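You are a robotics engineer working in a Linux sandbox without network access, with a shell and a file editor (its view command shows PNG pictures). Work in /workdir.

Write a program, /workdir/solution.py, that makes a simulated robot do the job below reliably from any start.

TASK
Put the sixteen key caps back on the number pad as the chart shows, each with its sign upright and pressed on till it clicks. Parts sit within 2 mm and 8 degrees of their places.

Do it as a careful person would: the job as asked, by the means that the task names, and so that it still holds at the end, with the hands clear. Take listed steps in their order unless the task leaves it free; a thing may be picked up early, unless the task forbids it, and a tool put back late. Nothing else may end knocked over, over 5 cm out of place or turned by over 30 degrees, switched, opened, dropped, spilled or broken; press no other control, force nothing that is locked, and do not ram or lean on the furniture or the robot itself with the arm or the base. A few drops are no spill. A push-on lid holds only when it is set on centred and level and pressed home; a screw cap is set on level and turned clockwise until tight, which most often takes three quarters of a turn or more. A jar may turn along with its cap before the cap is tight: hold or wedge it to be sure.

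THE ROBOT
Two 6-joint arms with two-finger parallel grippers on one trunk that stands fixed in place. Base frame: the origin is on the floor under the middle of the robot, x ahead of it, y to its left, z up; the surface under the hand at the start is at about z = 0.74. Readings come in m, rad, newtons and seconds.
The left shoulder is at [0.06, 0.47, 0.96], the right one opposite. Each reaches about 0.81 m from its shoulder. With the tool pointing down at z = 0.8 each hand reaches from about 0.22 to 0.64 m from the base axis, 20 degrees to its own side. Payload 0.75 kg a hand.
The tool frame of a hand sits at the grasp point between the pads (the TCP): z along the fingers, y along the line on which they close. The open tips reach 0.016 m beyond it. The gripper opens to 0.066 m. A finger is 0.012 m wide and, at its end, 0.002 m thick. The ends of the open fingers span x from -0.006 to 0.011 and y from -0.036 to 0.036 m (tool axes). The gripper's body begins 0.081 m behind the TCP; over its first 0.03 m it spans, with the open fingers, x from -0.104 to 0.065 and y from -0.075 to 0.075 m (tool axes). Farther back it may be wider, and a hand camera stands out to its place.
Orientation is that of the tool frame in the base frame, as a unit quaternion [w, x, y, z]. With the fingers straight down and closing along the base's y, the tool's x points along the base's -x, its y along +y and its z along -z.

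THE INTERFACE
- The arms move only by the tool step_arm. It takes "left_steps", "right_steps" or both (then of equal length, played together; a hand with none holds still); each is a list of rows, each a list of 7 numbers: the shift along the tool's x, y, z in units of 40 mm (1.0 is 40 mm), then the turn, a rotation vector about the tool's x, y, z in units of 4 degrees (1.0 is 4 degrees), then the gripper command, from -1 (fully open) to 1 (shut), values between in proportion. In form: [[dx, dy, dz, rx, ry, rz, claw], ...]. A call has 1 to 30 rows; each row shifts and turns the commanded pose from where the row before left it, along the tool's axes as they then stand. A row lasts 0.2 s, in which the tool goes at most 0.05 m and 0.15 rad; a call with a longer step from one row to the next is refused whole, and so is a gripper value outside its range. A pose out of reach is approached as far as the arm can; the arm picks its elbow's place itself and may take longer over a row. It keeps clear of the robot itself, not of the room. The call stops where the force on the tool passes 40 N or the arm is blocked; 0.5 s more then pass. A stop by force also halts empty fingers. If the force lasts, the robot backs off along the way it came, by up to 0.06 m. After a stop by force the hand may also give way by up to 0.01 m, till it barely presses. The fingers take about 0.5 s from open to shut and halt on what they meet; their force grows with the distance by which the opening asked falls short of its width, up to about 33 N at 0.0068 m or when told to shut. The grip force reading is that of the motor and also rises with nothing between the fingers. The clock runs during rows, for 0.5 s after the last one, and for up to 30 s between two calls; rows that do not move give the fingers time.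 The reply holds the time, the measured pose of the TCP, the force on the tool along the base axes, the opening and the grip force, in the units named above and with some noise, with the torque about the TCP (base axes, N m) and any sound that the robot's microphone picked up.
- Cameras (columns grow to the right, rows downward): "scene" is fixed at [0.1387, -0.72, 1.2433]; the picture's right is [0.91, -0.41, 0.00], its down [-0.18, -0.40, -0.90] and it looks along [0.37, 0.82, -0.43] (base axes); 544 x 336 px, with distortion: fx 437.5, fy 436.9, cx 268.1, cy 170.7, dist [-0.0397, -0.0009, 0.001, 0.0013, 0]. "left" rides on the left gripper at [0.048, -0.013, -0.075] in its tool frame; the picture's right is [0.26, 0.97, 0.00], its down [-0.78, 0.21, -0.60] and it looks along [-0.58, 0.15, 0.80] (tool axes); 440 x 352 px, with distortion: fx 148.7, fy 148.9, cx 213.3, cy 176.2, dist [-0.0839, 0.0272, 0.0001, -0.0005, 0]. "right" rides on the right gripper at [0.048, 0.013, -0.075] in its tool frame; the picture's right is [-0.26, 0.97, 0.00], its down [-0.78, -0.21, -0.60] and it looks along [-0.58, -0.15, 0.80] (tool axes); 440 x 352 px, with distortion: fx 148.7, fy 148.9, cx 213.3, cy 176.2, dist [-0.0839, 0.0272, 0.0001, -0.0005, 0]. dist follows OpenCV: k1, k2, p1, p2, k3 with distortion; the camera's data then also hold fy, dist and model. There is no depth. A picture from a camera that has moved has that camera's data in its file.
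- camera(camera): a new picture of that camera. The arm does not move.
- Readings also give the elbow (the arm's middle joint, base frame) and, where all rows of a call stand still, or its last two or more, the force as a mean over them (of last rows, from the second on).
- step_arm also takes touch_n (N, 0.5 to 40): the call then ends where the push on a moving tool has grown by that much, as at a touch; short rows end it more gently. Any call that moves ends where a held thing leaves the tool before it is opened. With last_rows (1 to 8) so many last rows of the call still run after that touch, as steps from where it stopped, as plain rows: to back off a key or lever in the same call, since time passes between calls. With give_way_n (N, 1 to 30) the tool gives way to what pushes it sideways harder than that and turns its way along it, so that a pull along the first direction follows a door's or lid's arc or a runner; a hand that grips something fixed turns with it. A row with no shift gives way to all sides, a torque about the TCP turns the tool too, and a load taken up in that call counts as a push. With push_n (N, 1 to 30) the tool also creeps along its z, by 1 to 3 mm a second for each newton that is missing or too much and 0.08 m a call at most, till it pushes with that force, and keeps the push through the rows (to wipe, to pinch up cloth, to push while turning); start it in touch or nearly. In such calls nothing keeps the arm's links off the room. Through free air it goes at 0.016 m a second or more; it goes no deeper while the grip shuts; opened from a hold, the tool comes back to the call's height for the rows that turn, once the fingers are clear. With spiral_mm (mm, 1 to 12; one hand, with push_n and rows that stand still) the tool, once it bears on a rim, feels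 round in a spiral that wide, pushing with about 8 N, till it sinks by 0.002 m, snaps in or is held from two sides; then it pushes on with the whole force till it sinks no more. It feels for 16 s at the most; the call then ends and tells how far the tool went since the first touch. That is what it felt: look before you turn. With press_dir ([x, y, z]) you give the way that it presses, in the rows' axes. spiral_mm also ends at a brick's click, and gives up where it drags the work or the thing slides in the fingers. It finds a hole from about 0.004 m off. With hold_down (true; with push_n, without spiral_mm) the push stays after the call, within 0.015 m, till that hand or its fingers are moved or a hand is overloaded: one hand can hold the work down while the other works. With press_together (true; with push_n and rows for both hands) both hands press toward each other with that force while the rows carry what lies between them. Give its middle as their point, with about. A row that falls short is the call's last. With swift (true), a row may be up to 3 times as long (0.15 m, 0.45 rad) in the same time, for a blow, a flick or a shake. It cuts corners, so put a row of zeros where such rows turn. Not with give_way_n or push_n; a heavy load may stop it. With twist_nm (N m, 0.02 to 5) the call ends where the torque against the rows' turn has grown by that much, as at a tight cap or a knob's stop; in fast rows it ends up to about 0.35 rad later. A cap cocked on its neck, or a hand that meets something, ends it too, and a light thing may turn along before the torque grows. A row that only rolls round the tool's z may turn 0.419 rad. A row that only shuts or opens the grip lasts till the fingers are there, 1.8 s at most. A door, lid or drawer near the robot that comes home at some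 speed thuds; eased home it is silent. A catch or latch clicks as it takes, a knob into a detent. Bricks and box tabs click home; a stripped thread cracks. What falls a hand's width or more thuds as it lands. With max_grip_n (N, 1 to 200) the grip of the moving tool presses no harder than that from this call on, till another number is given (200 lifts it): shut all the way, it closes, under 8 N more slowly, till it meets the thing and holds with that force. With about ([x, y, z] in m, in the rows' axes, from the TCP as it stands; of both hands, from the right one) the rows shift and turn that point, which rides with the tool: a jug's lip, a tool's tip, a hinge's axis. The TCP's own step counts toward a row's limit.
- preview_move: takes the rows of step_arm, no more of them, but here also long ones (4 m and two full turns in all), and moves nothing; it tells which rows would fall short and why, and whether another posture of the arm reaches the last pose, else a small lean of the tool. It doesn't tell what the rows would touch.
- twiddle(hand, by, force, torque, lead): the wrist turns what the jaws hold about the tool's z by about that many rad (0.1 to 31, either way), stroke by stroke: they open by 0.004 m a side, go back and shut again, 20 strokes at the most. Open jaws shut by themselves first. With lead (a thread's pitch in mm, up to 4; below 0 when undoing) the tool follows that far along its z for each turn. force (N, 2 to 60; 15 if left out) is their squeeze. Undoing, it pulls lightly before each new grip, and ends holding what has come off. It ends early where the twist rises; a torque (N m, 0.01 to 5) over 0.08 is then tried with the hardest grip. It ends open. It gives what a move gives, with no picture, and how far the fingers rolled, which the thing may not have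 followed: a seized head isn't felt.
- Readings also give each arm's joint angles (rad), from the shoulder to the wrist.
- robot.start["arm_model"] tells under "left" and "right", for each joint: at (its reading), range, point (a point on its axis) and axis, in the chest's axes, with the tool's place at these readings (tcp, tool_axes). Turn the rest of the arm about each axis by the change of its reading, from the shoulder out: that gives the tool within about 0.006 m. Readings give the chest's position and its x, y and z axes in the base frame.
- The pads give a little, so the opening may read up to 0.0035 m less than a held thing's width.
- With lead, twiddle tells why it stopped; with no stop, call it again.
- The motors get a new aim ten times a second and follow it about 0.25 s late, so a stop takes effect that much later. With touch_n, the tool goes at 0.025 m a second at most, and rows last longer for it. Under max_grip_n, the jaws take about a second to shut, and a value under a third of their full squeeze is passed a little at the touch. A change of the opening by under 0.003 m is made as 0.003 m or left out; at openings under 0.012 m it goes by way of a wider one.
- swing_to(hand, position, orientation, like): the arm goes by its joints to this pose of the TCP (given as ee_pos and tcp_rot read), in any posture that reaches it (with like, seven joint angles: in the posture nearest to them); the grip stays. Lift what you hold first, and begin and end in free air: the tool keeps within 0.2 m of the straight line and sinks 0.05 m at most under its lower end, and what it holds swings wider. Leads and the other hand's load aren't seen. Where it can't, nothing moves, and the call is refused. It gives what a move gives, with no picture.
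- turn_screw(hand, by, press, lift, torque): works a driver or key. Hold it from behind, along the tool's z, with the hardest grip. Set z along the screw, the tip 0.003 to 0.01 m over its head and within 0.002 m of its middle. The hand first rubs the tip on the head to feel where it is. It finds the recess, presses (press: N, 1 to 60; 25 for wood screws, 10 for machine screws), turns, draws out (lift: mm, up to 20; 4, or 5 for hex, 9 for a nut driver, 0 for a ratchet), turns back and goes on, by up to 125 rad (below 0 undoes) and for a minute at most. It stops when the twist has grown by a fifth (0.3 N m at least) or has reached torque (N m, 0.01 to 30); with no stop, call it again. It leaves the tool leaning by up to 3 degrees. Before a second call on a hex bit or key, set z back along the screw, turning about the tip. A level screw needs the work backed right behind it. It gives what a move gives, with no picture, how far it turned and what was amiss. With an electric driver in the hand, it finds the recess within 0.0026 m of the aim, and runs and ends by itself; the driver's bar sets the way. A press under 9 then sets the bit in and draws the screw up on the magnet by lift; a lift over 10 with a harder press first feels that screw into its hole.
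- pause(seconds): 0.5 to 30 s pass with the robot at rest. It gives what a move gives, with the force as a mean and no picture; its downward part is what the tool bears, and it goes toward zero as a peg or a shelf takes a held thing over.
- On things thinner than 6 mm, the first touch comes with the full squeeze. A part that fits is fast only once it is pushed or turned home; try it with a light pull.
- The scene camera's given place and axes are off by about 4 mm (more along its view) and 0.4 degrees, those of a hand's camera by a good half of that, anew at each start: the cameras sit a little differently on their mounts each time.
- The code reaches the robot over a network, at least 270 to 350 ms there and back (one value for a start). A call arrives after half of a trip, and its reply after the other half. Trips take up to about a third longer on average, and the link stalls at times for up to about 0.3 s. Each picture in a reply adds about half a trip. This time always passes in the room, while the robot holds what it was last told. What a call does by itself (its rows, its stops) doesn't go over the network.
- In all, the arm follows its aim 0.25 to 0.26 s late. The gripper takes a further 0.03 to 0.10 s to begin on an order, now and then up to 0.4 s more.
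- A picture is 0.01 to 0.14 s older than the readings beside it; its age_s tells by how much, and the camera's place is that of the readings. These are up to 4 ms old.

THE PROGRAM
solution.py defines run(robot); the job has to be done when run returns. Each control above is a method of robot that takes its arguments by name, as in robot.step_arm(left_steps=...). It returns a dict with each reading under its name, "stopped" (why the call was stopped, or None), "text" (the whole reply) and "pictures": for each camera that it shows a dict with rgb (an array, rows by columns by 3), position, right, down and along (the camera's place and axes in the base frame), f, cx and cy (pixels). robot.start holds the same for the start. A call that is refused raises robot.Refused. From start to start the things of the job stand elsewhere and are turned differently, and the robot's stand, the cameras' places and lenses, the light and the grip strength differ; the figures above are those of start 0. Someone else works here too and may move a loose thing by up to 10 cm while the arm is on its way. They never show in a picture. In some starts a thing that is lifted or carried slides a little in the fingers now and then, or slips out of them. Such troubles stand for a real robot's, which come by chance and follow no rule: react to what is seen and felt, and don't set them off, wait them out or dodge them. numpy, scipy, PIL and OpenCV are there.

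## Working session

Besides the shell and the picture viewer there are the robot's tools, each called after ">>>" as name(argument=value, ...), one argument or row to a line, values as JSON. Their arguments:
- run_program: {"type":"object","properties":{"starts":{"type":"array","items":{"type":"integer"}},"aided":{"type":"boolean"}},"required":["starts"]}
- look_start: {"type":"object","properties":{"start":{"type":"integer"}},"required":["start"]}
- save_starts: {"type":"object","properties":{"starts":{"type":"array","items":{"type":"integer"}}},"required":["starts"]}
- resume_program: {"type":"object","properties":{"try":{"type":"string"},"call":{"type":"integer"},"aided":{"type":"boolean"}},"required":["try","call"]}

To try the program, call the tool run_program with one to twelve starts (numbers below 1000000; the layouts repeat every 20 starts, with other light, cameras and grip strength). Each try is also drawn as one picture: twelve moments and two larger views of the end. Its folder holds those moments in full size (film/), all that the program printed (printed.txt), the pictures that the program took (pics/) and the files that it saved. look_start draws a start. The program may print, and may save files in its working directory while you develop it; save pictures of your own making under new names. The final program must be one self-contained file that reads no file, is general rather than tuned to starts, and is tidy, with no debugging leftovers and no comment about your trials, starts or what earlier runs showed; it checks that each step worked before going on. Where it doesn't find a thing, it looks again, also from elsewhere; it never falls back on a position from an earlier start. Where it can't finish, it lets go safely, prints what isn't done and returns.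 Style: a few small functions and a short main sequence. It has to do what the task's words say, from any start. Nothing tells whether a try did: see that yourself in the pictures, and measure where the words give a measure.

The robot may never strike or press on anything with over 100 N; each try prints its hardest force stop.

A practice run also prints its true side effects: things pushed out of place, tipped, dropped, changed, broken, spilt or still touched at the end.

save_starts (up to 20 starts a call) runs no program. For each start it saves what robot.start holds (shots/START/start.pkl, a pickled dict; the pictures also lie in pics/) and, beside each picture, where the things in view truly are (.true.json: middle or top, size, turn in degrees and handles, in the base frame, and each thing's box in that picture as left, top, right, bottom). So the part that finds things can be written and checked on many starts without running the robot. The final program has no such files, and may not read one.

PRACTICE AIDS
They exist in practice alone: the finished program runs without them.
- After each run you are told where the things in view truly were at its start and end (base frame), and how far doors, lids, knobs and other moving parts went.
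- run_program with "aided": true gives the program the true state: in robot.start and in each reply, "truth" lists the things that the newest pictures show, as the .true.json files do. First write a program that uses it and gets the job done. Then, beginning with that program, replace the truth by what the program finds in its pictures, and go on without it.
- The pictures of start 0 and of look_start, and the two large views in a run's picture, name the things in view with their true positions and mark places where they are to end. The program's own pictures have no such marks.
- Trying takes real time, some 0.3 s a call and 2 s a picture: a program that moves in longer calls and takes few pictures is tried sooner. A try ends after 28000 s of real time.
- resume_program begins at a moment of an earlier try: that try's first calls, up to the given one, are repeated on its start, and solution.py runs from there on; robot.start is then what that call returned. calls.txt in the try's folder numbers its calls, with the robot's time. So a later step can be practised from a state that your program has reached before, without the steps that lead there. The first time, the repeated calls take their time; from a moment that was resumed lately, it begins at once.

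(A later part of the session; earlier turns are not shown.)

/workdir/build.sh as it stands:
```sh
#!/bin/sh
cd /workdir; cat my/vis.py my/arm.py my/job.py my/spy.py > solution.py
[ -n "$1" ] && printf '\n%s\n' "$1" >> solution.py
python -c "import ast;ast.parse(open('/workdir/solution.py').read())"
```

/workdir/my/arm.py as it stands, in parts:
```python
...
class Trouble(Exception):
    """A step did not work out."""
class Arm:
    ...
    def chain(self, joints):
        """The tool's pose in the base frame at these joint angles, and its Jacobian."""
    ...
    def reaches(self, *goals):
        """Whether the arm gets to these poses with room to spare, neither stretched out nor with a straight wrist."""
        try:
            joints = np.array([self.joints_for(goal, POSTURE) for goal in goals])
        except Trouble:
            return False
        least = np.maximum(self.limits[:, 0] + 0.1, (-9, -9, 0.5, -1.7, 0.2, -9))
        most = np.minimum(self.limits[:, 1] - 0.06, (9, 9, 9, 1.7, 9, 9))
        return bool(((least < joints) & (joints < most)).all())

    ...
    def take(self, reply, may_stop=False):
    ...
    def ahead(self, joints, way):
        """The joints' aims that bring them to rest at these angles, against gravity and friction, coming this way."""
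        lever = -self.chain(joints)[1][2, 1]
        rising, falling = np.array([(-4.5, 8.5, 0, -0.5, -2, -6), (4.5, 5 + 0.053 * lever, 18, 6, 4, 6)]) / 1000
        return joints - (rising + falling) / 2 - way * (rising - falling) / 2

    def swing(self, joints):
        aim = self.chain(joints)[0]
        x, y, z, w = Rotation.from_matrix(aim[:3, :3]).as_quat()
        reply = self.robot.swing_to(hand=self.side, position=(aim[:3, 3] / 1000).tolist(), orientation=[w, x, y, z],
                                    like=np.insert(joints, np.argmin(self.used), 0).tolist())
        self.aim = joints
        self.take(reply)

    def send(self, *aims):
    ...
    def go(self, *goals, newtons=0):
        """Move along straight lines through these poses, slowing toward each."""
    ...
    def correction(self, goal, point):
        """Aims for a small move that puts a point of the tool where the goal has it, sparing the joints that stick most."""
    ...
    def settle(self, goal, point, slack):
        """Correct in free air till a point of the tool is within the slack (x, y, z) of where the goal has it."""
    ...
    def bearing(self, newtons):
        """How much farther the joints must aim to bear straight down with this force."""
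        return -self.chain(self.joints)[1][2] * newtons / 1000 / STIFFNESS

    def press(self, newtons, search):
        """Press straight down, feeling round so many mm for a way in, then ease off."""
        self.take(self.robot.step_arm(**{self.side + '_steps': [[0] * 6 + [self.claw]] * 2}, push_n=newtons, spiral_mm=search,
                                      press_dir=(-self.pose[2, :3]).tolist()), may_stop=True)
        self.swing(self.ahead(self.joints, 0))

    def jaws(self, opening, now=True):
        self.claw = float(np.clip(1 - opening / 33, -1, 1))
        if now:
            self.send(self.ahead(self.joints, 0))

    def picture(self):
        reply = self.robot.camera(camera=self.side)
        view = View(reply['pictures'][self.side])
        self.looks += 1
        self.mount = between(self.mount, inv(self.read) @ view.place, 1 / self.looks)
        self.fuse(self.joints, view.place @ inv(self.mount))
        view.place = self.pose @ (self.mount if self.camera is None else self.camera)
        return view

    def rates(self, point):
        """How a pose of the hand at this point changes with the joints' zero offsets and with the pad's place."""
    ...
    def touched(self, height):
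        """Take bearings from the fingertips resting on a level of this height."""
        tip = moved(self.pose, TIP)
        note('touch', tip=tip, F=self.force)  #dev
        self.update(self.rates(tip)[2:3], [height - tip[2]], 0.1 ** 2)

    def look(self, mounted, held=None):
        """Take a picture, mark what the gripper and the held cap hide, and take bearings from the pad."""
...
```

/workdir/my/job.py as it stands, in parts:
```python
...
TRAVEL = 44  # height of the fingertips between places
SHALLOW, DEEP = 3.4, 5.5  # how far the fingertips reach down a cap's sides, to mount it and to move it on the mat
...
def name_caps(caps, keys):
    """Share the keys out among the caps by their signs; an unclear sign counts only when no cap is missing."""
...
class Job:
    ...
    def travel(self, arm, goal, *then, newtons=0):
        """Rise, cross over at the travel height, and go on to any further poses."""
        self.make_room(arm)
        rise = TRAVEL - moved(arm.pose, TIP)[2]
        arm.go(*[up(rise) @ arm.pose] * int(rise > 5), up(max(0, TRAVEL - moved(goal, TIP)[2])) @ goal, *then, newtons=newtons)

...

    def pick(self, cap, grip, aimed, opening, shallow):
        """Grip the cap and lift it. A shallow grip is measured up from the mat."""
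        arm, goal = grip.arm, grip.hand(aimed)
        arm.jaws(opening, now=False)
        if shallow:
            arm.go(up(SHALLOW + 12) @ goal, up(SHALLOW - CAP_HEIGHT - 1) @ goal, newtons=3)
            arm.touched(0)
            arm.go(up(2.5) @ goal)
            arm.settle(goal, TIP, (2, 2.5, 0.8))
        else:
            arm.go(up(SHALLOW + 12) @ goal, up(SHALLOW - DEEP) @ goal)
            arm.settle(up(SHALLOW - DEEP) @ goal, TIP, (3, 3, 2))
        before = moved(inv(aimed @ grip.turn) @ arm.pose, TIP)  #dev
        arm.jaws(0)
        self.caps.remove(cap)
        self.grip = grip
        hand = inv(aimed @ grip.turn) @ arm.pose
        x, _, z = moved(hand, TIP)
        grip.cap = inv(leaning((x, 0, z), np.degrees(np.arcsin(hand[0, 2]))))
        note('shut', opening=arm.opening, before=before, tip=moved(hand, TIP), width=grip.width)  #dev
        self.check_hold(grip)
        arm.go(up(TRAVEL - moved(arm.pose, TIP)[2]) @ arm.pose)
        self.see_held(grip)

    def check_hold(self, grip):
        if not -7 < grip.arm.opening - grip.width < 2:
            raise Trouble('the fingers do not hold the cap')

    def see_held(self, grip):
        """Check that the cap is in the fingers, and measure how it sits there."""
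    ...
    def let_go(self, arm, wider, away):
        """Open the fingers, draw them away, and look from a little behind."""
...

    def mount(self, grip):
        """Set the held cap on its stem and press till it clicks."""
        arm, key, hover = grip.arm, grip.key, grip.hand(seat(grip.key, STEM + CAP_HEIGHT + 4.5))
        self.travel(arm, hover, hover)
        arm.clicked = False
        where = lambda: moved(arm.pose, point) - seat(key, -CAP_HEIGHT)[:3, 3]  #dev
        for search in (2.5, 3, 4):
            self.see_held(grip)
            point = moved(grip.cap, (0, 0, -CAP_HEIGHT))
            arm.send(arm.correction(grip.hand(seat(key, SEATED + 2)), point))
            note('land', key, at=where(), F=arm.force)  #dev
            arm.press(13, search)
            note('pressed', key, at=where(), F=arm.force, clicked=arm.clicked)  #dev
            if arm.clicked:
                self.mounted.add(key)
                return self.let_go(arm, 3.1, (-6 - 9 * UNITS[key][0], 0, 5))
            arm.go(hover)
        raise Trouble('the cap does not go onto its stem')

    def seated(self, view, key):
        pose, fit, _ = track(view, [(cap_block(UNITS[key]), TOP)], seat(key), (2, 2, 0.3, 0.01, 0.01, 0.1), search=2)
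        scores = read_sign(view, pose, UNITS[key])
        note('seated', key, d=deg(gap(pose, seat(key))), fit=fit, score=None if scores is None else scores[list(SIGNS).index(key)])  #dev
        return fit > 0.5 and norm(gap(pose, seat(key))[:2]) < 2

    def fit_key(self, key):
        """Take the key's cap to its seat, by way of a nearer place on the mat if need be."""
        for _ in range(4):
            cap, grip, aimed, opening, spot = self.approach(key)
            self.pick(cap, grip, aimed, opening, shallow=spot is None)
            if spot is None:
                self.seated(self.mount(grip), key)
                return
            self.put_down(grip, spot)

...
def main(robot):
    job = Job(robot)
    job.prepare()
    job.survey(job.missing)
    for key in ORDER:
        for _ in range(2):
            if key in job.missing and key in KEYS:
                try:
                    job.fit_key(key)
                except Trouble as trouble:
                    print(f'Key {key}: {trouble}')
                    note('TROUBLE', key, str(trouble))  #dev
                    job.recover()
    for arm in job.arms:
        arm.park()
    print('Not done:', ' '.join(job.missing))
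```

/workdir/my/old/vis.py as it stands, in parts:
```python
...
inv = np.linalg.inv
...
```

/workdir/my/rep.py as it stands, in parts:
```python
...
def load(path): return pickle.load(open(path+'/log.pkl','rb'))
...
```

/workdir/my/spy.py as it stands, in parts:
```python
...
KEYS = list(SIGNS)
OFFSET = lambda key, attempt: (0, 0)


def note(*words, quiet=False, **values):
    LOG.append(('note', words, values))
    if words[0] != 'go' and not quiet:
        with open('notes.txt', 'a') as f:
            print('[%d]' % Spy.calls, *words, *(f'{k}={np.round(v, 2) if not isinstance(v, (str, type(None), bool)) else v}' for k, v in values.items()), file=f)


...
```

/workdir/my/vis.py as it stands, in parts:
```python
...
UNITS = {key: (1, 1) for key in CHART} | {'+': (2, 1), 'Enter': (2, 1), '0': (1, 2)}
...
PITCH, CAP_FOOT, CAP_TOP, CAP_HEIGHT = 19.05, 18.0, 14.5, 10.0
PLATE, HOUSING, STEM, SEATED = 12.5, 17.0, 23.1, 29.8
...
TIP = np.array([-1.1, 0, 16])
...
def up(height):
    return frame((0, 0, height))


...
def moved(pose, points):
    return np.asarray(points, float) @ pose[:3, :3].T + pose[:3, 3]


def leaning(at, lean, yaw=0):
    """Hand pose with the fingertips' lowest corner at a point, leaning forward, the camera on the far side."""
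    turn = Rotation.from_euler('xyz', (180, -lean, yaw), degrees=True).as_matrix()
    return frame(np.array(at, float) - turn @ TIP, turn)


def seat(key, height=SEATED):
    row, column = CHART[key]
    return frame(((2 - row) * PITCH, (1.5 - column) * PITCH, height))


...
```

```bash
cd /workdir/my && cp vis.py arm.py job.py spy.py old/ && python - <<'E'
import re
a=open('arm.py').read()
a=a.replace('''    def swing(self, joints):
''','''    def swing(self, joints, may_stop=False):
''').replace('''        self.aim = joints
        self.take(reply)
''','''        self.aim = joints
        self.take(reply, may_stop)
''')
old=a[a.index('    def press(self'):a.index('    def picture(self')]
new='''    def press(self, newtons, search):
        """Press straight down, feeling round so many mm for a way in, then ease off; True if it has clicked."""
        jacobian, self.clicked = self.chain(self.joints)[1][:3], False
        way = jacobian @ self.bearing(1)
        share = RNG.choice([0.5, 0.9])  #dev
        way[:2] *= share
        note('way', share=share, quiet=True)  #dev
        self.take(self.robot.step_arm(**{self.side + '_steps': [[0] * 6 + [self.claw]] * 2}, push_n=newtons, spiral_mm=search,
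                                      press_dir=(way / norm(way) @ self.read[:3, :3]).tolist()), may_stop=True)
        if not self.clicked:
            note('harder')  #dev
            self.swing(self.ahead(self.joints, np.sign(self.bearing(1))) + self.bearing(newtons), may_stop=True)
        self.swing(self.ahead(self.joints, 0), may_stop=True)
        return self.clicked

    def jaws(self, opening, now=True):
        self.claw = float(np.clip(1 - opening / 33, -1, 1))
        if now:
            self.send(self.ahead(self.joints, 0) if self.aim is None else self.aim + now * (self.ahead(self.joints, 0) - self.aim))

'''
a=a.replace(old,new)
open('arm.py','w').write(a)

j=open('job.py').read()
old=j[j.index('    def pick(self'):j.index('    def check_hold')]
new='''    def pick(self, cap, grip, aimed, opening, depth):
        """Grip the cap so deep, and lift it. A shallow grip is measured up from the mat."""
        arm, goal = grip.arm, up(SHALLOW - depth) @ grip.hand(aimed)
        arm.jaws(opening, now=False)
        if depth == SHALLOW:
            arm.go(up(depth + 12) @ goal, up(depth - CAP_HEIGHT - 1) @ goal, newtons=3)
            arm.touched(0)
            arm.go(up(2.5) @ goal)
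        else:
            arm.go(up(depth + 12) @ goal, goal)
        slack = np.array((2, 2.5, 0.8) if depth == SHALLOW else (3, 3, 2))
        for attempt in range(3):
            if attempt:
                arm.jaws(opening, now=1e-9)
            arm.settle(goal, TIP, slack)
            before = moved(inv(aimed @ grip.turn) @ arm.pose, TIP)  #dev
            mode = RNG.choice([1e-9, 0.35])  #dev
            arm.jaws(0, now=mode)
            hand = inv(aimed @ grip.turn) @ arm.pose
            x, _, z = moved(hand, TIP)
            note('shut', opening=arm.opening, before=before, tip=moved(hand, TIP), width=grip.width, mode=mode)  #dev
            if abs(z + depth) < slack[2] + 0.4:
                break
        self.caps.remove(cap)
        self.grip = grip
        grip.cap = inv(leaning((x, 0, z), np.degrees(np.arcsin(hand[0, 2]))))
        self.check_hold(grip)
        arm.go(up(TRAVEL - moved(arm.pose, TIP)[2]) @ arm.pose)
        self.see_held(grip)

'''
j=j.replace(old,new)
old=j[j.index('    def mount(self'):j.index('    def seated(self')]
new='''    def land(self, grip):
        """Lower the held cap onto its stem, again if it comes down beside it."""
        arm, hover = grip.arm, grip.hand(seat(grip.key, STEM + CAP_HEIGHT + 4.5))
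        self.travel(arm, hover, hover)
        for _ in range(4):
            self.see_held(grip)
            foot = moved(grip.cap, (0, 0, -CAP_HEIGHT))
            arm.send(arm.correction(grip.hand(seat(grip.key, SEATED + 2)), foot))
            miss = moved(arm.pose, foot) - seat(grip.key, STEM)[:3, 3]
            note('land', grip.key, at=miss + (0, 0, 33.1), F=arm.force)  #dev
            if norm(miss[:2]) < 2 and miss[2] < 2:
                return
            arm.go(up(max(3, miss[2] - 1)) @ hover)
            arm.settle(up(3) @ hover, TIP, (1.5, 1.5, 3))
            arm.go(hover)
        raise Trouble('the cap does not come down on its stem')

    def mount(self, grip):
        """Set the held cap on its stem and press till it clicks."""
        self.land(grip)
        clicked = grip.arm.press(13, 2.5)
        note('pressed', grip.key, at=(grip.arm.pose @ grip.cap)[:3, 3] - seat(grip.key, 0)[:3, 3], F=grip.arm.force, clicked=clicked)  #dev
        if not clicked:
            raise Trouble('the cap does not click onto its stem')
        self.mounted.add(grip.key)
        return self.let_go(grip.arm, 3.1, (-6 - 9 * UNITS[grip.key][0], 0, 5))

'''
j=j.replace(old,new)
j=j.replace("shallow=spot is None)","SHALLOW if spot is None else DEEP)")
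j=j.replace('''        except Trouble:
            self.let_go(grip.arm, 12, (0, 0, 5))
''','''        except Trouble:
            at = moved(grip.arm.pose, TIP)
            self.let_go(grip.arm, 12, (0, 0, 5))
            dataset(self, grip, at)  #dev
''')
j=j.replace("for _ in range(2):\n            if key in job.missing","for _ in range(3):\n            if key in job.missing")
open('job.py','w').write(j)

s=open('spy.py').read()
s=s.replace("OFFSET = lambda key, attempt: (0, 0)\n","RNG = np.random.default_rng(5)\n")
s+='''

def dataset(job, grip, at):
    note('LOST', grip.key, at=at)
    for x, y in ((-50, -30), (-50, 30), (0, -30), (0, 30), (at[0] - 25, at[1])):
        for arm in job.arms:
            goal = leaning((x, y, 50), 30)
            if arm.reaches(goal):
                arm.jaws(66, now=False)
                job.travel(arm, goal)
                job.look(arm)
                break
    note('DATASET', grip.key)
    if grip.key not in name_caps(job.caps, job.missing):
        KEYS.remove(grip.key)
'''
open('spy.py','w').write(s)
E
cd /workdir && ./build.sh && python -c "import solution"
```

```text
(no output)
```

>>> run_program(
  starts=[9,10,11,12,13,14,15,16,17,18,19,20],
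  aided=true,
)

```text
start 9: the program ran to its end; ended at 826 s after 530 calls; force stops 0; side effects: none; picture: runs/015_start9/film.png
truly, at the start (base frame, m): key cap middle [0.582, 0.093, 0.753], turned -94.0 degrees; key cap middle [0.52, -0.192, 0.753], turned -85.0 degrees; key cap middle [0.452, 0.038, 0.753], turned -77.0 degrees; key cap middle [0.455, 0.092, 0.753], turned -85.0 degrees; key cap middle [0.454, -0.247, 0.753], turned -81.0 degrees; key cap middle [0.522, 0.143, 0.753], turned -85.0 degrees; key cap middle [0.521, 0.042, 0.753], turned -93.0 degrees; key cap middle [0.587, -0.191, 0.753], turned -100.0 degrees; key cap middle [0.452, 0.145, 0.753], turned -79.0 degrees; key cap middle [0.517, -0.247, 0.753], turned -94.0 degrees; key cap middle [0.457, -0.194, 0.753], turned -86.0 degrees; key cap middle [0.523, -0.142, 0.753], turned -79.0 degrees; key cap middle [0.453, -0.141, 0.753], turned -80.0 degrees; key cap middle [0.518, 0.096, 0.753], turned -90.0 degrees; key cap middle [0.584, 0.043, 0.753], turned -91.0 degrees; key cap middle [0.586, -0.142, 0.753], turned -96.0 degrees
truly, at the end (base frame, m): key cap middle [0.56, -0.037, 0.773], turned -89.0 degrees; key cap middle [0.56, -0.056, 0.773], turned -90.0 degrees; key cap middle [0.56, -0.075, 0.773], turned -91.0 degrees; key cap middle [0.532, -0.075, 0.773], turned -90.0 degrees; key cap middle [0.541, -0.018, 0.773], turned -89.0 degrees; key cap middle [0.541, -0.037, 0.773], turned -90.0 degrees; key cap middle [0.503, -0.056, 0.773], turned -89.0 degrees; key cap middle [0.522, -0.018, 0.773], turned -90.0 degrees; key cap middle [0.522, -0.037, 0.773], turned -90.0 degrees; key cap middle [0.522, -0.056, 0.773], turned -90.0 degrees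; key cap middle [0.503, -0.018, 0.773], turned -90.0 degrees; key cap middle [0.503, -0.037, 0.773], turned -89.0 degrees; key cap middle [0.462, -0.044, 0.756], turned -165.0 degrees; key cap middle [0.484, -0.028, 0.773], turned -90.0 degrees; key cap middle [0.484, -0.056, 0.773], turned -90.0 degrees; key cap middle [0.494, -0.075, 0.773], turned -90.0 degrees
Key 9: stopped in row 5 (right hand): the held thing left the tool; the commanded pose is now the measured one
Key 6: the cap does not come down on its stem
Key 3: the cap does not come down on its stem
Key 3: the cap does not come down on its stem
Key 3: the cap does not come down on its stem
Not done: 9 3
real 1226 cpu 76

start 10: the program ran to its end; ended at 743 s after 456 calls; force stops 0; side effects: none; picture: runs/015_start10/film.png
truly, at the start (base frame, m): key cap middle [0.582, 0.093, 0.753], turned -94.0 degrees; key cap middle [0.52, -0.192, 0.753], turned -85.0 degrees; key cap middle [0.452, 0.038, 0.753], turned -77.0 degrees; key cap middle [0.455, 0.092, 0.753], turned -85.0 degrees; key cap middle [0.454, -0.247, 0.753], turned -81.0 degrees; key cap middle [0.522, 0.143, 0.753], turned -85.0 degrees; key cap middle [0.521, 0.042, 0.753], turned -93.0 degrees; key cap middle [0.587, -0.191, 0.753], turned -100.0 degrees; key cap middle [0.452, 0.145, 0.753], turned -79.0 degrees; key cap middle [0.517, -0.247, 0.753], turned -94.0 degrees; key cap middle [0.457, -0.194, 0.753], turned -86.0 degrees; key cap middle [0.523, -0.142, 0.753], turned -79.0 degrees; key cap middle [0.453, -0.141, 0.753], turned -80.0 degrees; key cap middle [0.518, 0.096, 0.753], turned -90.0 degrees; key cap middle [0.584, 0.043, 0.753], turned -91.0 degrees; key cap middle [0.586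, -0.142, 0.753], turned -96.0 degrees
truly, at the end (base frame, m): key cap middle [0.56, -0.038, 0.773], turned -90.0 degrees; key cap middle [0.56, -0.057, 0.773], turned -90.0 degrees; key cap middle [0.56, -0.076, 0.773], turned -90.0 degrees; key cap middle [0.531, -0.076, 0.773], turned -91.0 degrees; key cap middle [0.541, -0.019, 0.773], turned -89.0 degrees; key cap middle [0.541, -0.038, 0.773], turned -89.0 degrees; key cap middle [0.541, -0.057, 0.773], turned -89.0 degrees; key cap middle [0.522, -0.019, 0.773], turned -89.0 degrees; key cap middle [0.522, -0.038, 0.773], turned -89.0 degrees; key cap middle [0.522, -0.057, 0.773], turned -89.0 degrees; key cap middle [0.503, -0.019, 0.773], turned -90.0 degrees; key cap middle [0.503, -0.038, 0.773], turned -88.0 degrees; key cap middle [0.503, -0.057, 0.773], turned -90.0 degrees; key cap middle [0.484, -0.029, 0.773], turned -90.0 degrees; key cap middle [0.484, -0.057, 0.773], turned -90.0 degrees; key cap middle [0.493, -0.076, 0.773], turned -90.0 degrees
Key 6: the cap has shifted in the fingers
Not done: 
real 1077 cpu 68

start 11: the program ran to its end; ended at 690 s after 402 calls; force stops 0; side effects: none; picture: runs/015_start11/film.png
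truly, at the start (base frame, m): key cap middle [0.582, 0.093, 0.753], turned -94.0 degrees; key cap middle [0.52, -0.192, 0.753], turned -85.0 degrees; key cap middle [0.452, 0.038, 0.753], turned -77.0 degrees; key cap middle [0.455, 0.092, 0.753], turned -85.0 degrees; key cap middle [0.454, -0.247, 0.753], turned -81.0 degrees; key cap middle [0.522, 0.143, 0.753], turned -85.0 degrees; key cap middle [0.521, 0.042, 0.753], turned -93.0 degrees; key cap middle [0.587, -0.191, 0.753], turned -100.0 degrees; key cap middle [0.452, 0.145, 0.753], turned -79.0 degrees; key cap middle [0.517, -0.247, 0.753], turned -94.0 degrees; key cap middle [0.457, -0.194, 0.753], turned -86.0 degrees; key cap middle [0.523, -0.142, 0.753], turned -79.0 degrees; key cap middle [0.453, -0.141, 0.753], turned -80.0 degrees; key cap middle [0.518, 0.096, 0.753], turned -90.0 degrees; key cap middle [0.584, 0.043, 0.753], turned -91.0 degrees; key cap middle [0.586, -0.142, 0.753], turned -96.0 degrees
truly, at the end (base frame, m): key cap middle [0.56, -0.038, 0.773], turned -90.0 degrees; key cap middle [0.56, -0.057, 0.773], turned -90.0 degrees; key cap middle [0.56, -0.076, 0.773], turned -91.0 degrees; key cap middle [0.531, -0.076, 0.773], turned -91.0 degrees; key cap middle [0.541, -0.019, 0.773], turned -90.0 degrees; key cap middle [0.541, -0.038, 0.773], turned -90.0 degrees; key cap middle [0.541, -0.057, 0.773], turned -90.0 degrees; key cap middle [0.522, -0.019, 0.773], turned -90.0 degrees; key cap middle [0.522, -0.038, 0.773], turned -90.0 degrees; key cap middle [0.522, -0.057, 0.773], turned -89.0 degrees; key cap middle [0.503, -0.019, 0.773], turned -90.0 degrees; key cap middle [0.503, -0.038, 0.773], turned -88.0 degrees; key cap middle [0.503, -0.057, 0.773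], turned -90.0 degrees; key cap middle [0.484, -0.028, 0.773], turned -90.0 degrees; key cap middle [0.484, -0.057, 0.773], turned -90.0 degrees; key cap middle [0.493, -0.076, 0.773], turned -90.0 degrees
Not done: 
real 1017 cpu 64

start 12: the program ran to its end; ended at 787 s after 447 calls; force stops 0; side effects: none; picture: runs/015_start12/film.png
truly, at the start (base frame, m): key cap middle [0.582, 0.093, 0.753], turned -94.0 degrees; key cap middle [0.52, -0.192, 0.753], turned -85.0 degrees; key cap middle [0.452, 0.038, 0.753], turned -77.0 degrees; key cap middle [0.455, 0.092, 0.753], turned -85.0 degrees; key cap middle [0.454, -0.247, 0.753], turned -81.0 degrees; key cap middle [0.522, 0.143, 0.753], turned -85.0 degrees; key cap middle [0.521, 0.042, 0.753], turned -93.0 degrees; key cap middle [0.587, -0.191, 0.753], turned -100.0 degrees; key cap middle [0.452, 0.145, 0.753], turned -79.0 degrees; key cap middle [0.517, -0.247, 0.753], turned -94.0 degrees; key cap middle [0.457, -0.194, 0.753], turned -86.0 degrees; key cap middle [0.523, -0.142, 0.753], turned -79.0 degrees; key cap middle [0.453, -0.141, 0.753], turned -80.0 degrees; key cap middle [0.518, 0.096, 0.753], turned -90.0 degrees; key cap middle [0.584, 0.043, 0.753], turned -91.0 degrees; key cap middle [0.586, -0.142, 0.753], turned -96.0 degrees
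truly, at the end (base frame, m): key cap middle [0.559, -0.039, 0.773], turned -90.0 degrees; key cap middle [0.559, -0.058, 0.773], turned -90.0 degrees; key cap middle [0.559, -0.077, 0.773], turned -90.0 degrees; key cap middle [0.531, -0.077, 0.773], turned -89.0 degrees; key cap middle [0.54, -0.02, 0.773], turned -90.0 degrees; key cap middle [0.54, -0.039, 0.773], turned -90.0 degrees; key cap middle [0.54, -0.058, 0.773], turned -89.0 degrees; key cap middle [0.521, -0.02, 0.773], turned -89.0 degrees; key cap middle [0.521, -0.039, 0.773], turned -89.0 degrees; key cap middle [0.521, -0.058, 0.773], turned -90.0 degrees; key cap middle [0.502, -0.02, 0.773], turned -89.0 degrees; key cap middle [0.502, -0.039, 0.773], turned -89.0 degrees; key cap middle [0.502, -0.058, 0.773], turned -90.0 degrees; key cap middle [0.483, -0.029, 0.773], turned -90.0 degrees; key cap middle [0.483, -0.058, 0.773], turned -90.0 degrees; key cap middle [0.493, -0.077, 0.773], turned -90.0 degrees
Key 3: the cap has shifted in the fingers
Not done: 
real 1163 cpu 72

start 13: the program ran to its end; ended at 671 s after 421 calls; force stops 0; side effects: none; picture: runs/015_start13/film.png
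truly, at the start (base frame, m): key cap middle [0.582, 0.093, 0.753], turned -94.0 degrees; key cap middle [0.52, -0.192, 0.753], turned -85.0 degrees; key cap middle [0.452, 0.038, 0.753], turned -77.0 degrees; key cap middle [0.455, 0.092, 0.753], turned -85.0 degrees; key cap middle [0.454, -0.247, 0.753], turned -81.0 degrees; key cap middle [0.522, 0.143, 0.753], turned -85.0 degrees; key cap middle [0.521, 0.042, 0.753], turned -93.0 degrees; key cap middle [0.587, -0.191, 0.753], turned -100.0 degrees; key cap middle [0.452, 0.145, 0.753], turned -79.0 degrees; key cap middle [0.517, -0.247, 0.753], turned -94.0 degrees; key cap middle [0.457, -0.194, 0.753], turned -86.0 degrees; key cap middle [0.523, -0.142, 0.753], turned -79.0 degrees; key cap middle [0.453, -0.141, 0.753], turned -80.0 degrees; key cap middle [0.518, 0.096, 0.753], turned -90.0 degrees; key cap middle [0.584, 0.043, 0.753], turned -91.0 degrees; key cap middle [0.586, -0.142, 0.753], turned -96.0 degrees
truly, at the end (base frame, m): key cap middle [0.559, -0.038, 0.773], turned -90.0 degrees; key cap middle [0.56, -0.057, 0.773], turned -88.0 degrees; key cap middle [0.56, -0.076, 0.773], turned -90.0 degrees; key cap middle [0.531, -0.076, 0.773], turned -90.0 degrees; key cap middle [0.54, -0.019, 0.773], turned -90.0 degrees; key cap middle [0.54, -0.038, 0.773], turned -89.0 degrees; key cap middle [0.541, -0.057, 0.773], turned -90.0 degrees; key cap middle [0.521, -0.019, 0.773], turned -90.0 degrees; key cap middle [0.521, -0.038, 0.773], turned -88.0 degrees; key cap middle [0.522, -0.057, 0.773], turned -88.0 degrees; key cap middle [0.502, -0.019, 0.773], turned -89.0 degrees; key cap middle [0.502, -0.039, 0.773], turned -90.0 degrees; key cap middle [0.502, -0.058, 0.773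], turned -88.0 degrees; key cap middle [0.483, -0.029, 0.773], turned -90.0 degrees; key cap middle [0.483, -0.058, 0.773], turned -89.0 degrees; key cap middle [0.493, -0.077, 0.773], turned -90.0 degrees
Key Del: the cap has shifted in the fingers
Not done: 
real 985 cpu 63

start 14: the program ran to its end; ended at 649 s after 392 calls; force stops 0; side effects: none; picture: runs/015_start14/film.png
truly, at the start (base frame, m): key cap middle [0.582, 0.093, 0.753], turned -94.0 degrees; key cap middle [0.52, -0.192, 0.753], turned -85.0 degrees; key cap middle [0.452, 0.038, 0.753], turned -77.0 degrees; key cap middle [0.455, 0.092, 0.753], turned -85.0 degrees; key cap middle [0.454, -0.247, 0.753], turned -81.0 degrees; key cap middle [0.522, 0.143, 0.753], turned -85.0 degrees; key cap middle [0.521, 0.042, 0.753], turned -93.0 degrees; key cap middle [0.587, -0.191, 0.753], turned -100.0 degrees; key cap middle [0.452, 0.145, 0.753], turned -79.0 degrees; key cap middle [0.517, -0.247, 0.753], turned -94.0 degrees; key cap middle [0.457, -0.194, 0.753], turned -86.0 degrees; key cap middle [0.523, -0.142, 0.753], turned -79.0 degrees; key cap middle [0.453, -0.141, 0.753], turned -80.0 degrees; key cap middle [0.518, 0.096, 0.753], turned -90.0 degrees; key cap middle [0.584, 0.043, 0.753], turned -91.0 degrees; key cap middle [0.586, -0.142, 0.753], turned -96.0 degrees
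truly, at the end (base frame, m): key cap middle [0.56, -0.038, 0.773], turned -89.0 degrees; key cap middle [0.56, -0.057, 0.773], turned -90.0 degrees; key cap middle [0.56, -0.076, 0.773], turned -91.0 degrees; key cap middle [0.531, -0.076, 0.773], turned -90.0 degrees; key cap middle [0.541, -0.019, 0.773], turned -90.0 degrees; key cap middle [0.541, -0.038, 0.773], turned -90.0 degrees; key cap middle [0.541, -0.057, 0.773], turned -89.0 degrees; key cap middle [0.522, -0.019, 0.773], turned -90.0 degrees; key cap middle [0.522, -0.038, 0.773], turned -90.0 degrees; key cap middle [0.522, -0.057, 0.773], turned -89.0 degrees; key cap middle [0.503, -0.019, 0.773], turned -89.0 degrees; key cap middle [0.502, -0.038, 0.773], turned -90.0 degrees; key cap middle [0.502, -0.057, 0.773], turned -90.0 degrees; key cap middle [0.483, -0.029, 0.773], turned -90.0 degrees; key cap middle [0.483, -0.057, 0.773], turned -90.0 degrees; key cap middle [0.493, -0.076, 0.773], turned -90.0 degrees
Not done: 
real 1032 cpu 63

start 15: the program ran to its end; ended at 697 s after 429 calls; force stops 0; side effects: none; picture: runs/015_start15/film.png
truly, at the start (base frame, m): key cap middle [0.582, 0.093, 0.753], turned -94.0 degrees; key cap middle [0.52, -0.192, 0.753], turned -85.0 degrees; key cap middle [0.452, 0.038, 0.753], turned -77.0 degrees; key cap middle [0.455, 0.092, 0.753], turned -85.0 degrees; key cap middle [0.454, -0.247, 0.753], turned -81.0 degrees; key cap middle [0.522, 0.143, 0.753], turned -85.0 degrees; key cap middle [0.521, 0.042, 0.753], turned -93.0 degrees; key cap middle [0.587, -0.191, 0.753], turned -100.0 degrees; key cap middle [0.452, 0.145, 0.753], turned -79.0 degrees; key cap middle [0.517, -0.247, 0.753], turned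 -94.0 degrees; key cap middle [0.457, -0.194, 0.753], turned -86.0 degrees; key cap middle [0.523, -0.142, 0.753], turned -79.0 degrees; key cap middle [0.453, -0.141, 0.753], turned -80.0 degrees; key cap middle [0.518, 0.096, 0.753], turned -90.0 degrees; key cap middle [0.584, 0.043, 0.753], turned -91.0 degrees; key cap middle [0.586, -0.142, 0.753], turned -96.0 degrees
truly, at the end (base frame, m): key cap middle [0.559, -0.04, 0.773], turned -90.0 degrees; key cap middle [0.559, -0.059, 0.773], turned -89.0 degrees; key cap middle [0.559, -0.078, 0.773], turned -90.0 degrees; key cap middle [0.53, -0.078, 0.773], turned -89.0 degrees; key cap middle [0.54, -0.021, 0.773], turned -89.0 degrees; key cap middle [0.54, -0.04, 0.773], turned -89.0 degrees; key cap middle [0.54, -0.059, 0.773], turned -89.0 degrees; key cap middle [0.521, -0.021, 0.773], turned -90.0 degrees; key cap middle [0.521, -0.04, 0.773], turned -89.0 degrees; key cap middle [0.622, -0.129, 0.756], turned -128.0 degrees; key cap middle [0.502, -0.021, 0.773], turned -89.0 degrees; key cap middle [0.502, -0.04, 0.773], turned -88.0 degrees; key cap middle [0.502, -0.059, 0.773], turned -89.0 degrees; key cap middle [0.483, -0.03, 0.773], turned -91.0 degrees; key cap middle [0.483, -0.059, 0.773], turned -89.0 degrees; key cap middle [0.492, -0.078, 0.773], turned -90.0 degrees
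Key 6: stopped in row 7 (right hand): the held thing left the tool; the commanded pose is now the measured one
Key Del: the cap does not click onto its stem
Not done: 6
real 1076 cpu 65

start 16: the program ran to its end; ended at 744 s after 439 calls; force stops 0; side effects: none; picture: runs/015_start16/film.png
truly, at the start (base frame, m): key cap middle [0.582, 0.093, 0.753], turned -94.0 degrees; key cap middle [0.52, -0.192, 0.753], turned -85.0 degrees; key cap middle [0.452, 0.038, 0.753], turned -77.0 degrees; key cap middle [0.455, 0.092, 0.753], turned -85.0 degrees; key cap middle [0.454, -0.247, 0.753], turned -81.0 degrees; key cap middle [0.522, 0.143, 0.753], turned -85.0 degrees; key cap middle [0.521, 0.042, 0.753], turned -93.0 degrees; key cap middle [0.587, -0.191, 0.753], turned -100.0 degrees; key cap middle [0.452, 0.145, 0.753], turned -79.0 degrees; key cap middle [0.517, -0.247, 0.753], turned -94.0 degrees; key cap middle [0.457, -0.194, 0.753], turned -86.0 degrees; key cap middle [0.523, -0.142, 0.753], turned -79.0 degrees; key cap middle [0.453, -0.141, 0.753], turned -80.0 degrees; key cap middle [0.518, 0.096, 0.753], turned -90.0 degrees; key cap middle [0.584, 0.043, 0.753], turned -91.0 degrees; key cap middle [0.586, -0.142, 0.753], turned -96.0 degrees
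truly, at the end (base frame, m): key cap middle [0.559, -0.038, 0.773], turned -90.0 degrees; key cap middle [0.559, -0.057, 0.773], turned -89.0 degrees; key cap middle [0.559, -0.076, 0.773], turned -90.0 degrees; key cap middle [0.531, -0.076, 0.773], turned -91.0 degrees; key cap middle [0.54, -0.019, 0.773], turned -89.0 degrees; key cap middle [0.54, -0.038, 0.773], turned -90.0 degrees; key cap middle [0.54, -0.057, 0.773], turned -90.0 degrees; key cap middle [0.521, -0.019, 0.773], turned -90.0 degrees; key cap middle [0.521, -0.038, 0.773], turned -90.0 degrees; key cap middle [0.521, -0.057, 0.773], turned -89.0 degrees; key cap middle [0.502, -0.019, 0.774], turned -90.0 degrees; key cap middle [0.502, -0.038, 0.773], turned -90.0 degrees; key cap middle [0.502, -0.057, 0.773], turned -89.0 degrees; key cap middle [0.483, -0.029, 0.773], turned -90.0 degrees; key cap middle [0.483, -0.057, 0.773], turned -90.0 degrees; key cap middle [0.493, -0.076, 0.773], turned -90.0 degrees
Key 1: stopped in row 11 (right hand): the held thing left the tool; the commanded pose is now the measured one
Not done: 1
real 1120 cpu 69

start 17: the program ran to its end; ended at 671 s after 397 calls; force stops 0; side effects: none; picture: runs/015_start17/film.png
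truly, at the start (base frame, m): key cap middle [0.582, 0.093, 0.753], turned -94.0 degrees; key cap middle [0.52, -0.192, 0.753], turned -85.0 degrees; key cap middle [0.452, 0.038, 0.753], turned -77.0 degrees; key cap middle [0.455, 0.092, 0.753], turned -85.0 degrees; key cap middle [0.454, -0.247, 0.753], turned -81.0 degrees; key cap middle [0.522, 0.143, 0.753], turned -85.0 degrees; key cap middle [0.521, 0.042, 0.753], turned -93.0 degrees; key cap middle [0.587, -0.191, 0.753], turned -100.0 degrees; key cap middle [0.452, 0.145, 0.753], turned -79.0 degrees; key cap middle [0.517, -0.247, 0.753], turned -94.0 degrees; key cap middle [0.457, -0.194, 0.753], turned -86.0 degrees; key cap middle [0.523, -0.142, 0.753], turned -79.0 degrees; key cap middle [0.453, -0.141, 0.753], turned -80.0 degrees; key cap middle [0.518, 0.096, 0.753], turned -90.0 degrees; key cap middle [0.584, 0.043, 0.753], turned -91.0 degrees; key cap middle [0.586, -0.142, 0.753], turned -96.0 degrees
truly, at the end (base frame, m): key cap middle [0.56, -0.038, 0.773], turned -89.0 degrees; key cap middle [0.56, -0.057, 0.773], turned -91.0 degrees; key cap middle [0.56, -0.076, 0.773], turned -90.0 degrees; key cap middle [0.531, -0.076, 0.773], turned -91.0 degrees; key cap middle [0.541, -0.018, 0.773], turned -90.0 degrees; key cap middle [0.541, -0.037, 0.773], turned -88.0 degrees; key cap middle [0.541, -0.057, 0.773], turned -90.0 degrees; key cap middle [0.522, -0.018, 0.773], turned -90.0 degrees; key cap middle [0.522, -0.037, 0.773], turned -91.0 degrees; key cap middle [0.522, -0.057, 0.773], turned -90.0 degrees; key cap middle [0.503, -0.018, 0.773], turned -90.0 degrees; key cap middle [0.503, -0.037, 0.773], turned -89.0 degrees; key cap middle [0.503, -0.056, 0.773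], turned -89.0 degrees; key cap middle [0.484, -0.028, 0.773], turned -90.0 degrees; key cap middle [0.484, -0.056, 0.773], turned -91.0 degrees; key cap middle [0.493, -0.076, 0.773], turned -90.0 degrees
Not done: 
real 1015 cpu 63

start 18: the program ran to its end; ended at 940 s after 527 calls; force stops 0; side effects: none; picture: runs/015_start18/film.png
truly, at the start (base frame, m): key cap middle [0.582, 0.093, 0.753], turned -94.0 degrees; key cap middle [0.52, -0.192, 0.753], turned -85.0 degrees; key cap middle [0.452, 0.038, 0.753], turned -77.0 degrees; key cap middle [0.455, 0.092, 0.753], turned -85.0 degrees; key cap middle [0.454, -0.246, 0.753], turned -81.0 degrees; key cap middle [0.522, 0.143, 0.753], turned -85.0 degrees; key cap middle [0.521, 0.042, 0.753], turned -93.0 degrees; key cap middle [0.587, -0.191, 0.753], turned -100.0 degrees; key cap middle [0.452, 0.145, 0.753], turned -79.0 degrees; key cap middle [0.517, -0.247, 0.753], turned -94.0 degrees; key cap middle [0.457, -0.194, 0.753], turned -86.0 degrees; key cap middle [0.523, -0.142, 0.753], turned -79.0 degrees; key cap middle [0.453, -0.141, 0.753], turned -80.0 degrees; key cap middle [0.517, 0.096, 0.753], turned -90.0 degrees; key cap middle [0.584, 0.043, 0.753], turned -91.0 degrees; key cap middle [0.586, -0.142, 0.753], turned -96.0 degrees
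truly, at the end (base frame, m): key cap middle [0.56, -0.038, 0.773], turned -90.0 degrees; key cap middle [0.56, -0.058, 0.773], turned -90.0 degrees; key cap middle [0.56, -0.077, 0.773], turned -91.0 degrees; key cap middle [0.434, -0.043, 0.753], turned -91.0 degrees; key cap middle [0.516, -0.088, 0.766], turned -97.0 degrees; key cap middle [0.455, -0.059, 0.756], turned 12.0 degrees; key cap middle [0.541, -0.057, 0.773], turned -89.0 degrees; key cap middle [0.522, -0.019, 0.773], turned -89.0 degrees; key cap middle [0.522, -0.038, 0.773], turned -90.0 degrees; key cap middle [0.522, -0.057, 0.773], turned -90.0 degrees; key cap middle [0.503, -0.019, 0.773], turned -90.0 degrees; key cap middle [0.503, -0.038, 0.773], turned -91.0 degrees; key cap middle [0.502, -0.057, 0.773], turned -90.0 degrees; key cap middle [0.484, -0.029, 0.773], turned -90.0 degrees; key cap middle [0.483, -0.057, 0.773], turned -90.0 degrees; key cap middle [0.438, 0.028, 0.753], turned -90.0 degrees
Key 7: stopped in row 8 (right hand): the held thing left the tool; the commanded pose is now the measured one
Key 8: stopped in row 5 (right hand): the held thing left the tool; the commanded pose is now the measured one
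Key +: the cap does not click onto its stem
Key +: the cap does not click onto its stem
Key +: the cap does not click onto its stem
Key Enter: the cap does not click onto its stem
Key Enter: the cap does not click onto its stem
Key Enter: the cap does not click onto its stem
Not done: 7 8 + Enter
real 1406 cpu 83

start 19: the program ran to its end; ended at 722 s after 437 calls; force stops 0; side effects: none; picture: runs/015_start19/film.png
truly, at the start (base frame, m): key cap middle [0.582, 0.093, 0.753], turned -94.0 degrees; key cap middle [0.52, -0.192, 0.753], turned -85.0 degrees; key cap middle [0.452, 0.038, 0.753], turned -77.0 degrees; key cap middle [0.455, 0.092, 0.753], turned -85.0 degrees; key cap middle [0.454, -0.247, 0.753], turned -81.0 degrees; key cap middle [0.522, 0.143, 0.753], turned -85.0 degrees; key cap middle [0.521, 0.042, 0.753], turned -93.0 degrees; key cap middle [0.587, -0.191, 0.753], turned -100.0 degrees; key cap middle [0.452, 0.145, 0.753], turned -79.0 degrees; key cap middle [0.517, -0.247, 0.753], turned -94.0 degrees; key cap middle [0.457, -0.194, 0.753], turned -86.0 degrees; key cap middle [0.523, -0.142, 0.753], turned -79.0 degrees; key cap middle [0.453, -0.141, 0.753], turned -80.0 degrees; key cap middle [0.518, 0.096, 0.753], turned -90.0 degrees; key cap middle [0.584, 0.043, 0.753], turned -91.0 degrees; key cap middle [0.586, -0.142, 0.753], turned -96.0 degrees
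truly, at the end (base frame, m): key cap middle [0.56, -0.037, 0.773], turned -90.0 degrees; key cap middle [0.56, -0.056, 0.773], turned -90.0 degrees; key cap middle [0.56, -0.075, 0.773], turned -90.0 degrees; key cap middle [0.532, -0.075, 0.773], turned -89.0 degrees; key cap middle [0.541, -0.018, 0.773], turned -90.0 degrees; key cap middle [0.541, -0.037, 0.773], turned -89.0 degrees; key cap middle [0.541, -0.056, 0.773], turned -91.0 degrees; key cap middle [0.522, -0.018, 0.773], turned -90.0 degrees; key cap middle [0.522, -0.037, 0.773], turned -89.0 degrees; key cap middle [0.522, -0.056, 0.773], turned -90.0 degrees; key cap middle [0.503, -0.018, 0.773], turned -89.0 degrees; key cap middle [0.503, -0.037, 0.773], turned -88.0 degrees; key cap middle [0.503, -0.056, 0.773], turned -89.0 degrees; key cap middle [0.484, -0.028, 0.773], turned -90.0 degrees; key cap middle [0.484, -0.056, 0.773], turned -89.0 degrees; key cap middle [0.494, -0.075, 0.773], turned -90.0 degrees
Not done: 
real 1074 cpu 63

start 20: the program ran to its end; ended at 723 s after 442 calls; force stops 0; side effects: none; picture: runs/015_start20/film.png
truly, at the start (base frame, m): key cap middle [0.582, 0.093, 0.753], turned -94.0 degrees; key cap middle [0.52, -0.192, 0.753], turned -85.0 degrees; key cap middle [0.452, 0.038, 0.753], turned -77.0 degrees; key cap middle [0.455, 0.092, 0.753], turned -85.0 degrees; key cap middle [0.454, -0.247, 0.753], turned -81.0 degrees; key cap middle [0.522, 0.143, 0.753], turned -85.0 degrees; key cap middle [0.521, 0.042, 0.753], turned -93.0 degrees; key cap middle [0.587, -0.191, 0.753], turned -100.0 degrees; key cap middle [0.452, 0.145, 0.753], turned -79.0 degrees; key cap middle [0.517, -0.247, 0.753], turned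 -94.0 degrees; key cap middle [0.457, -0.194, 0.753], turned -86.0 degrees; key cap middle [0.523, -0.142, 0.753], turned -79.0 degrees; key cap middle [0.453, -0.141, 0.753], turned -80.0 degrees; key cap middle [0.518, 0.096, 0.753], turned -90.0 degrees; key cap middle [0.584, 0.043, 0.753], turned -91.0 degrees; key cap middle [0.586, -0.142, 0.753], turned -96.0 degrees
truly, at the end (base frame, m): key cap middle [0.559, -0.039, 0.773], turned -90.0 degrees; key cap middle [0.559, -0.058, 0.773], turned -90.0 degrees; key cap middle [0.559, -0.077, 0.773], turned -91.0 degrees; key cap middle [0.53, -0.077, 0.773], turned -90.0 degrees; key cap middle [0.54, -0.02, 0.773], turned -91.0 degrees; key cap middle [0.54, -0.039, 0.773], turned -90.0 degrees; key cap middle [0.54, -0.058, 0.773], turned -88.0 degrees; key cap middle [0.521, -0.02, 0.773], turned -89.0 degrees; key cap middle [0.521, -0.039, 0.773], turned -89.0 degrees; key cap middle [0.521, -0.058, 0.773], turned -89.0 degrees; key cap middle [0.502, -0.02, 0.773], turned -90.0 degrees; key cap middle [0.502, -0.039, 0.773], turned -88.0 degrees; key cap middle [0.502, -0.058, 0.773], turned -90.0 degrees; key cap middle [0.483, -0.029, 0.773], turned -90.0 degrees; key cap middle [0.483, -0.058, 0.773], turned -90.0 degrees; key cap middle [0.492, -0.077, 0.773], turned -90.0 degrees
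Not done: 
real 1068 cpu 68
```

```bash
cd /workdir/my; cat > slips.py <<'E'
from rep import *
for run in sys.argv[1:]:
    n=0; L=load(run)
    for i,e in enumerate(L):
        if e[0] in('camera','step_arm','swing_to','pause'):
            n+=1; last=e
            if e[0]=='camera': truth=e[2].get('truth',[])
            if 'left the tool' in str(e[2].get('stopped')):
                side='right' if 'right' in e[2]['stopped'] else 'left'
                print(run[-2:],n,e[2]['stopped'][:18],'rows',len(e[1].get(side+'_steps',[])),'t since shut %.1f'%(e[2]['time']-tshut),'call %.1f'%(e[2]['time']-tprev),'tip',np.round(shut['tip'],1),'from',np.round(np.array(p0)*1000-(520,-50,748)),'to',np.round(np.array(e[2][side+'_ee_pos'])*1000-(520,-50,748)),'open',e[2][side+'_opening'],e[2].get('heard'))
            tprev=e[2]['time']
        if e[0]=='note' and e[1][0]=='shut':
            shut=e[2]; tshut=last[2]['time']; side='right' if 'right_steps' in last[1] else 'left'; p0=last[2][side+'_ee_pos']
        if e[0]=='note' and e[1][0]=='held':
            ups=[(t['tilt'],t['yaw']) for t in truth if t['name']=='key cap' and t['centre'][2]>0.7765]
            d=e[2]['d']
            if e[2]['fit']<0.6 or any(t>4 for t,y in ups) or abs(d[0])>1.3 or abs(d[5])>2: print('   held',run[-2:],n,np.round(d,1),round(e[2]['fit'],2),ups,'tip',np.round(shut['tip'],1))
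E
python slips.py ../runs/014_start8 ../runs/015_*; python - <<'E'
from rep import *
import glob
R=[e[2] for r in glob.glob('../runs/015_*') for e in load(r) if e[0]=='note' and e[1][0]=='shut']
for m in (1e-9,0.35):
    d=np.array([v['tip']-v['before'] for v in R if v['mode']==m and v['before'][2]>-4.3]); print(m,len(d),d.mean(0),d.std(0),np.percentile(d[:,2],[2,10,50,90,98]))
E
```

```text
1e-09 136 [ 0.   -0.03  0.15] [0.86 0.8  0.93] [-1.45 -0.8   0.07  1.45  2.15]
0.35 133 [0.12 0.08 0.24] [0.9  0.87 0.97] [-1.4  -0.86  0.06  1.65  2.23]Traceback (most recent call last):
  File "/workdir/my/slips.py", line 11, in <module>
    tprev=e[2]['time']
          ~~~~^^^^^^^^
KeyError: 'time'
```

```bash
cd /workdir/my && cat > presses.py <<'E'
from rep import *
import re
R=[]
for run in sys.argv[1:]:
    n=0; t=0; share=0
    for e in load(run):
        if e[0] in('camera','step_arm','swing_to','pause'):
            n+=1
            if 'spiral_mm' in e[1]:
                side='right' if 'right_steps' in e[1] else 'left'
                m=re.search(r'first touch: \[(.*?)\]',e[2]['text'])
                went=np.array(eval(m.group(1)))*1000 if m else np.zeros(3)*np.nan
                F=np.array(e[2].get(side+'_mean force',[np.nan]*3))
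                R.append(dict(run=run[-2:],n=n,side=side[0],share=share,snap=bool(e[2].get('heard')),went=went,F=F,t=e[2]['time']-t,key=land[0],land=land[1],tip=tip))
            t=e[2].get('time',0) or t
        if e[0]=='note' and e[1][0]=='land': land=(e[1][1],e[2]['at'],e[2]['F'])
        if e[0]=='note' and e[1][0]=='way': share=e[2]['share']
        if e[0]=='note' and e[1][0]=='shut': tip=e[2]['tip']
        if e[0]=='note' and e[1][0]=='pressed': R[-1]['ok']=e[2]['clicked']; R[-1]['end']=e[2]['at']
for r in R:
    if not r['snap'] or r['t']>11: print(*(f'{k}={np.round(v,1) if not isinstance(v,(str,bool)) else v}' for k,v in r.items()))
for s in sorted({r['share'] for r in R}):
    ok=[r for r in R if r['snap'] and r['side']=='r' and r['share']==s]
    print(s,len(ok),'went',np.nanmean([r['went'] for r in ok],0),'F',np.nanmean([r['F'] for r in ok],0),np.nanstd([r['F'] for r in ok],0),'land',np.mean([r['land'] for r in ok],0),np.std([r['land'] for r in ok],0),'end',np.mean([r['end'] for r in ok],0),'t',np.percentile([r['t'] for r in ok],[25,50,75,90]))
E
python presses.py ../runs/015_*
```

```text
run=15 n=389 side=r share=0.5 snap=False went=[ 0.1  0.1 -2.2] F=[-3.  -2.   9.9] t=9.0 key=Del land=[ 0.6 -0.  31.7] tip=[-1.   1.1 -2.8] ok=False end=[ 1.5  0.1 29.8]
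run=18 n=287 side=r share=0.5 snap=False went=[-3.2 -2.1 -3.6] F=[2.9 1.2 9. ] t=17.7 key=+ land=[ 0.8  0.6 33.7] tip=[-0.7  1.9 -3.4] ok=False end=[-0.6 -1.1 30.6]
run=18 n=306 side=r share=0.9 snap=False went=[-0.6 -0.9 -2.4] F=[-0.7  0.4  9.9] t=10.6 key=+ land=[ 1.   0.2 32.8] tip=[ 0.8  0.1 -2.9] ok=False end=[ 1.8  0.2 30.5]
run=18 n=324 side=r share=0.9 snap=False went=[-0.9 -0.8 -2.2] F=[-1.  0. 10.] t=10.4 key=+ land=[ 1.3  0.2 32.7] tip=[-1.6 -1.9 -3.6] ok=False end=[ 1.6  0.1 31.3]
run=18 n=478 side=r share=0.5 snap=False went=[-3.1 -1.4 -3.3] F=[-0.6 -1.   9.8] t=13.5 key=Enter land=[ 1.9  0.7 33.5] tip=[-0.4 -1.5 -4.3] ok=False end=[-0.7 -0.2 29.9]
run=18 n=496 side=r share=0.9 snap=False went=[-1.5 -0.4 -2.9] F=[-0.2 -0.7 10.1] t=10.1 key=Enter land=[-0.1  0.5 33.1] tip=[-1.8 -0.9 -3. ] ok=False end=[-1.3  0.2 30.4]
run=18 n=519 side=r share=0.5 snap=False went=[-1.7 -1.1 -3.6] F=[-0.9  0.4  9.7] t=11.1 key=Enter land=[ 0.4  0.9 33.8] tip=[-1.2 -1.1 -2.8] ok=False end=[-1.3  0.1 30.1]
0.5 98 went [-0.81 -0.65 -1.96] F [-3.63 -2.7   8.19] [1.27 1.2  1.11] land [ 0.59  0.1  31.88] [0.45 0.49 0.94] end [ 0.59 -0.05 29.73] t [2.3  2.4  6.77 7.13]
0.9 74 went [-0.93 -0.94 -1.84] F [-2.12 -1.13  8.03] [1.05 0.91 1.12] land [ 0.44  0.04 32.  ] [0.4  0.47 0.9 ] end [ 0.35 -0.34 30.09] t [2.12 2.3  6.6  7.01]
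```

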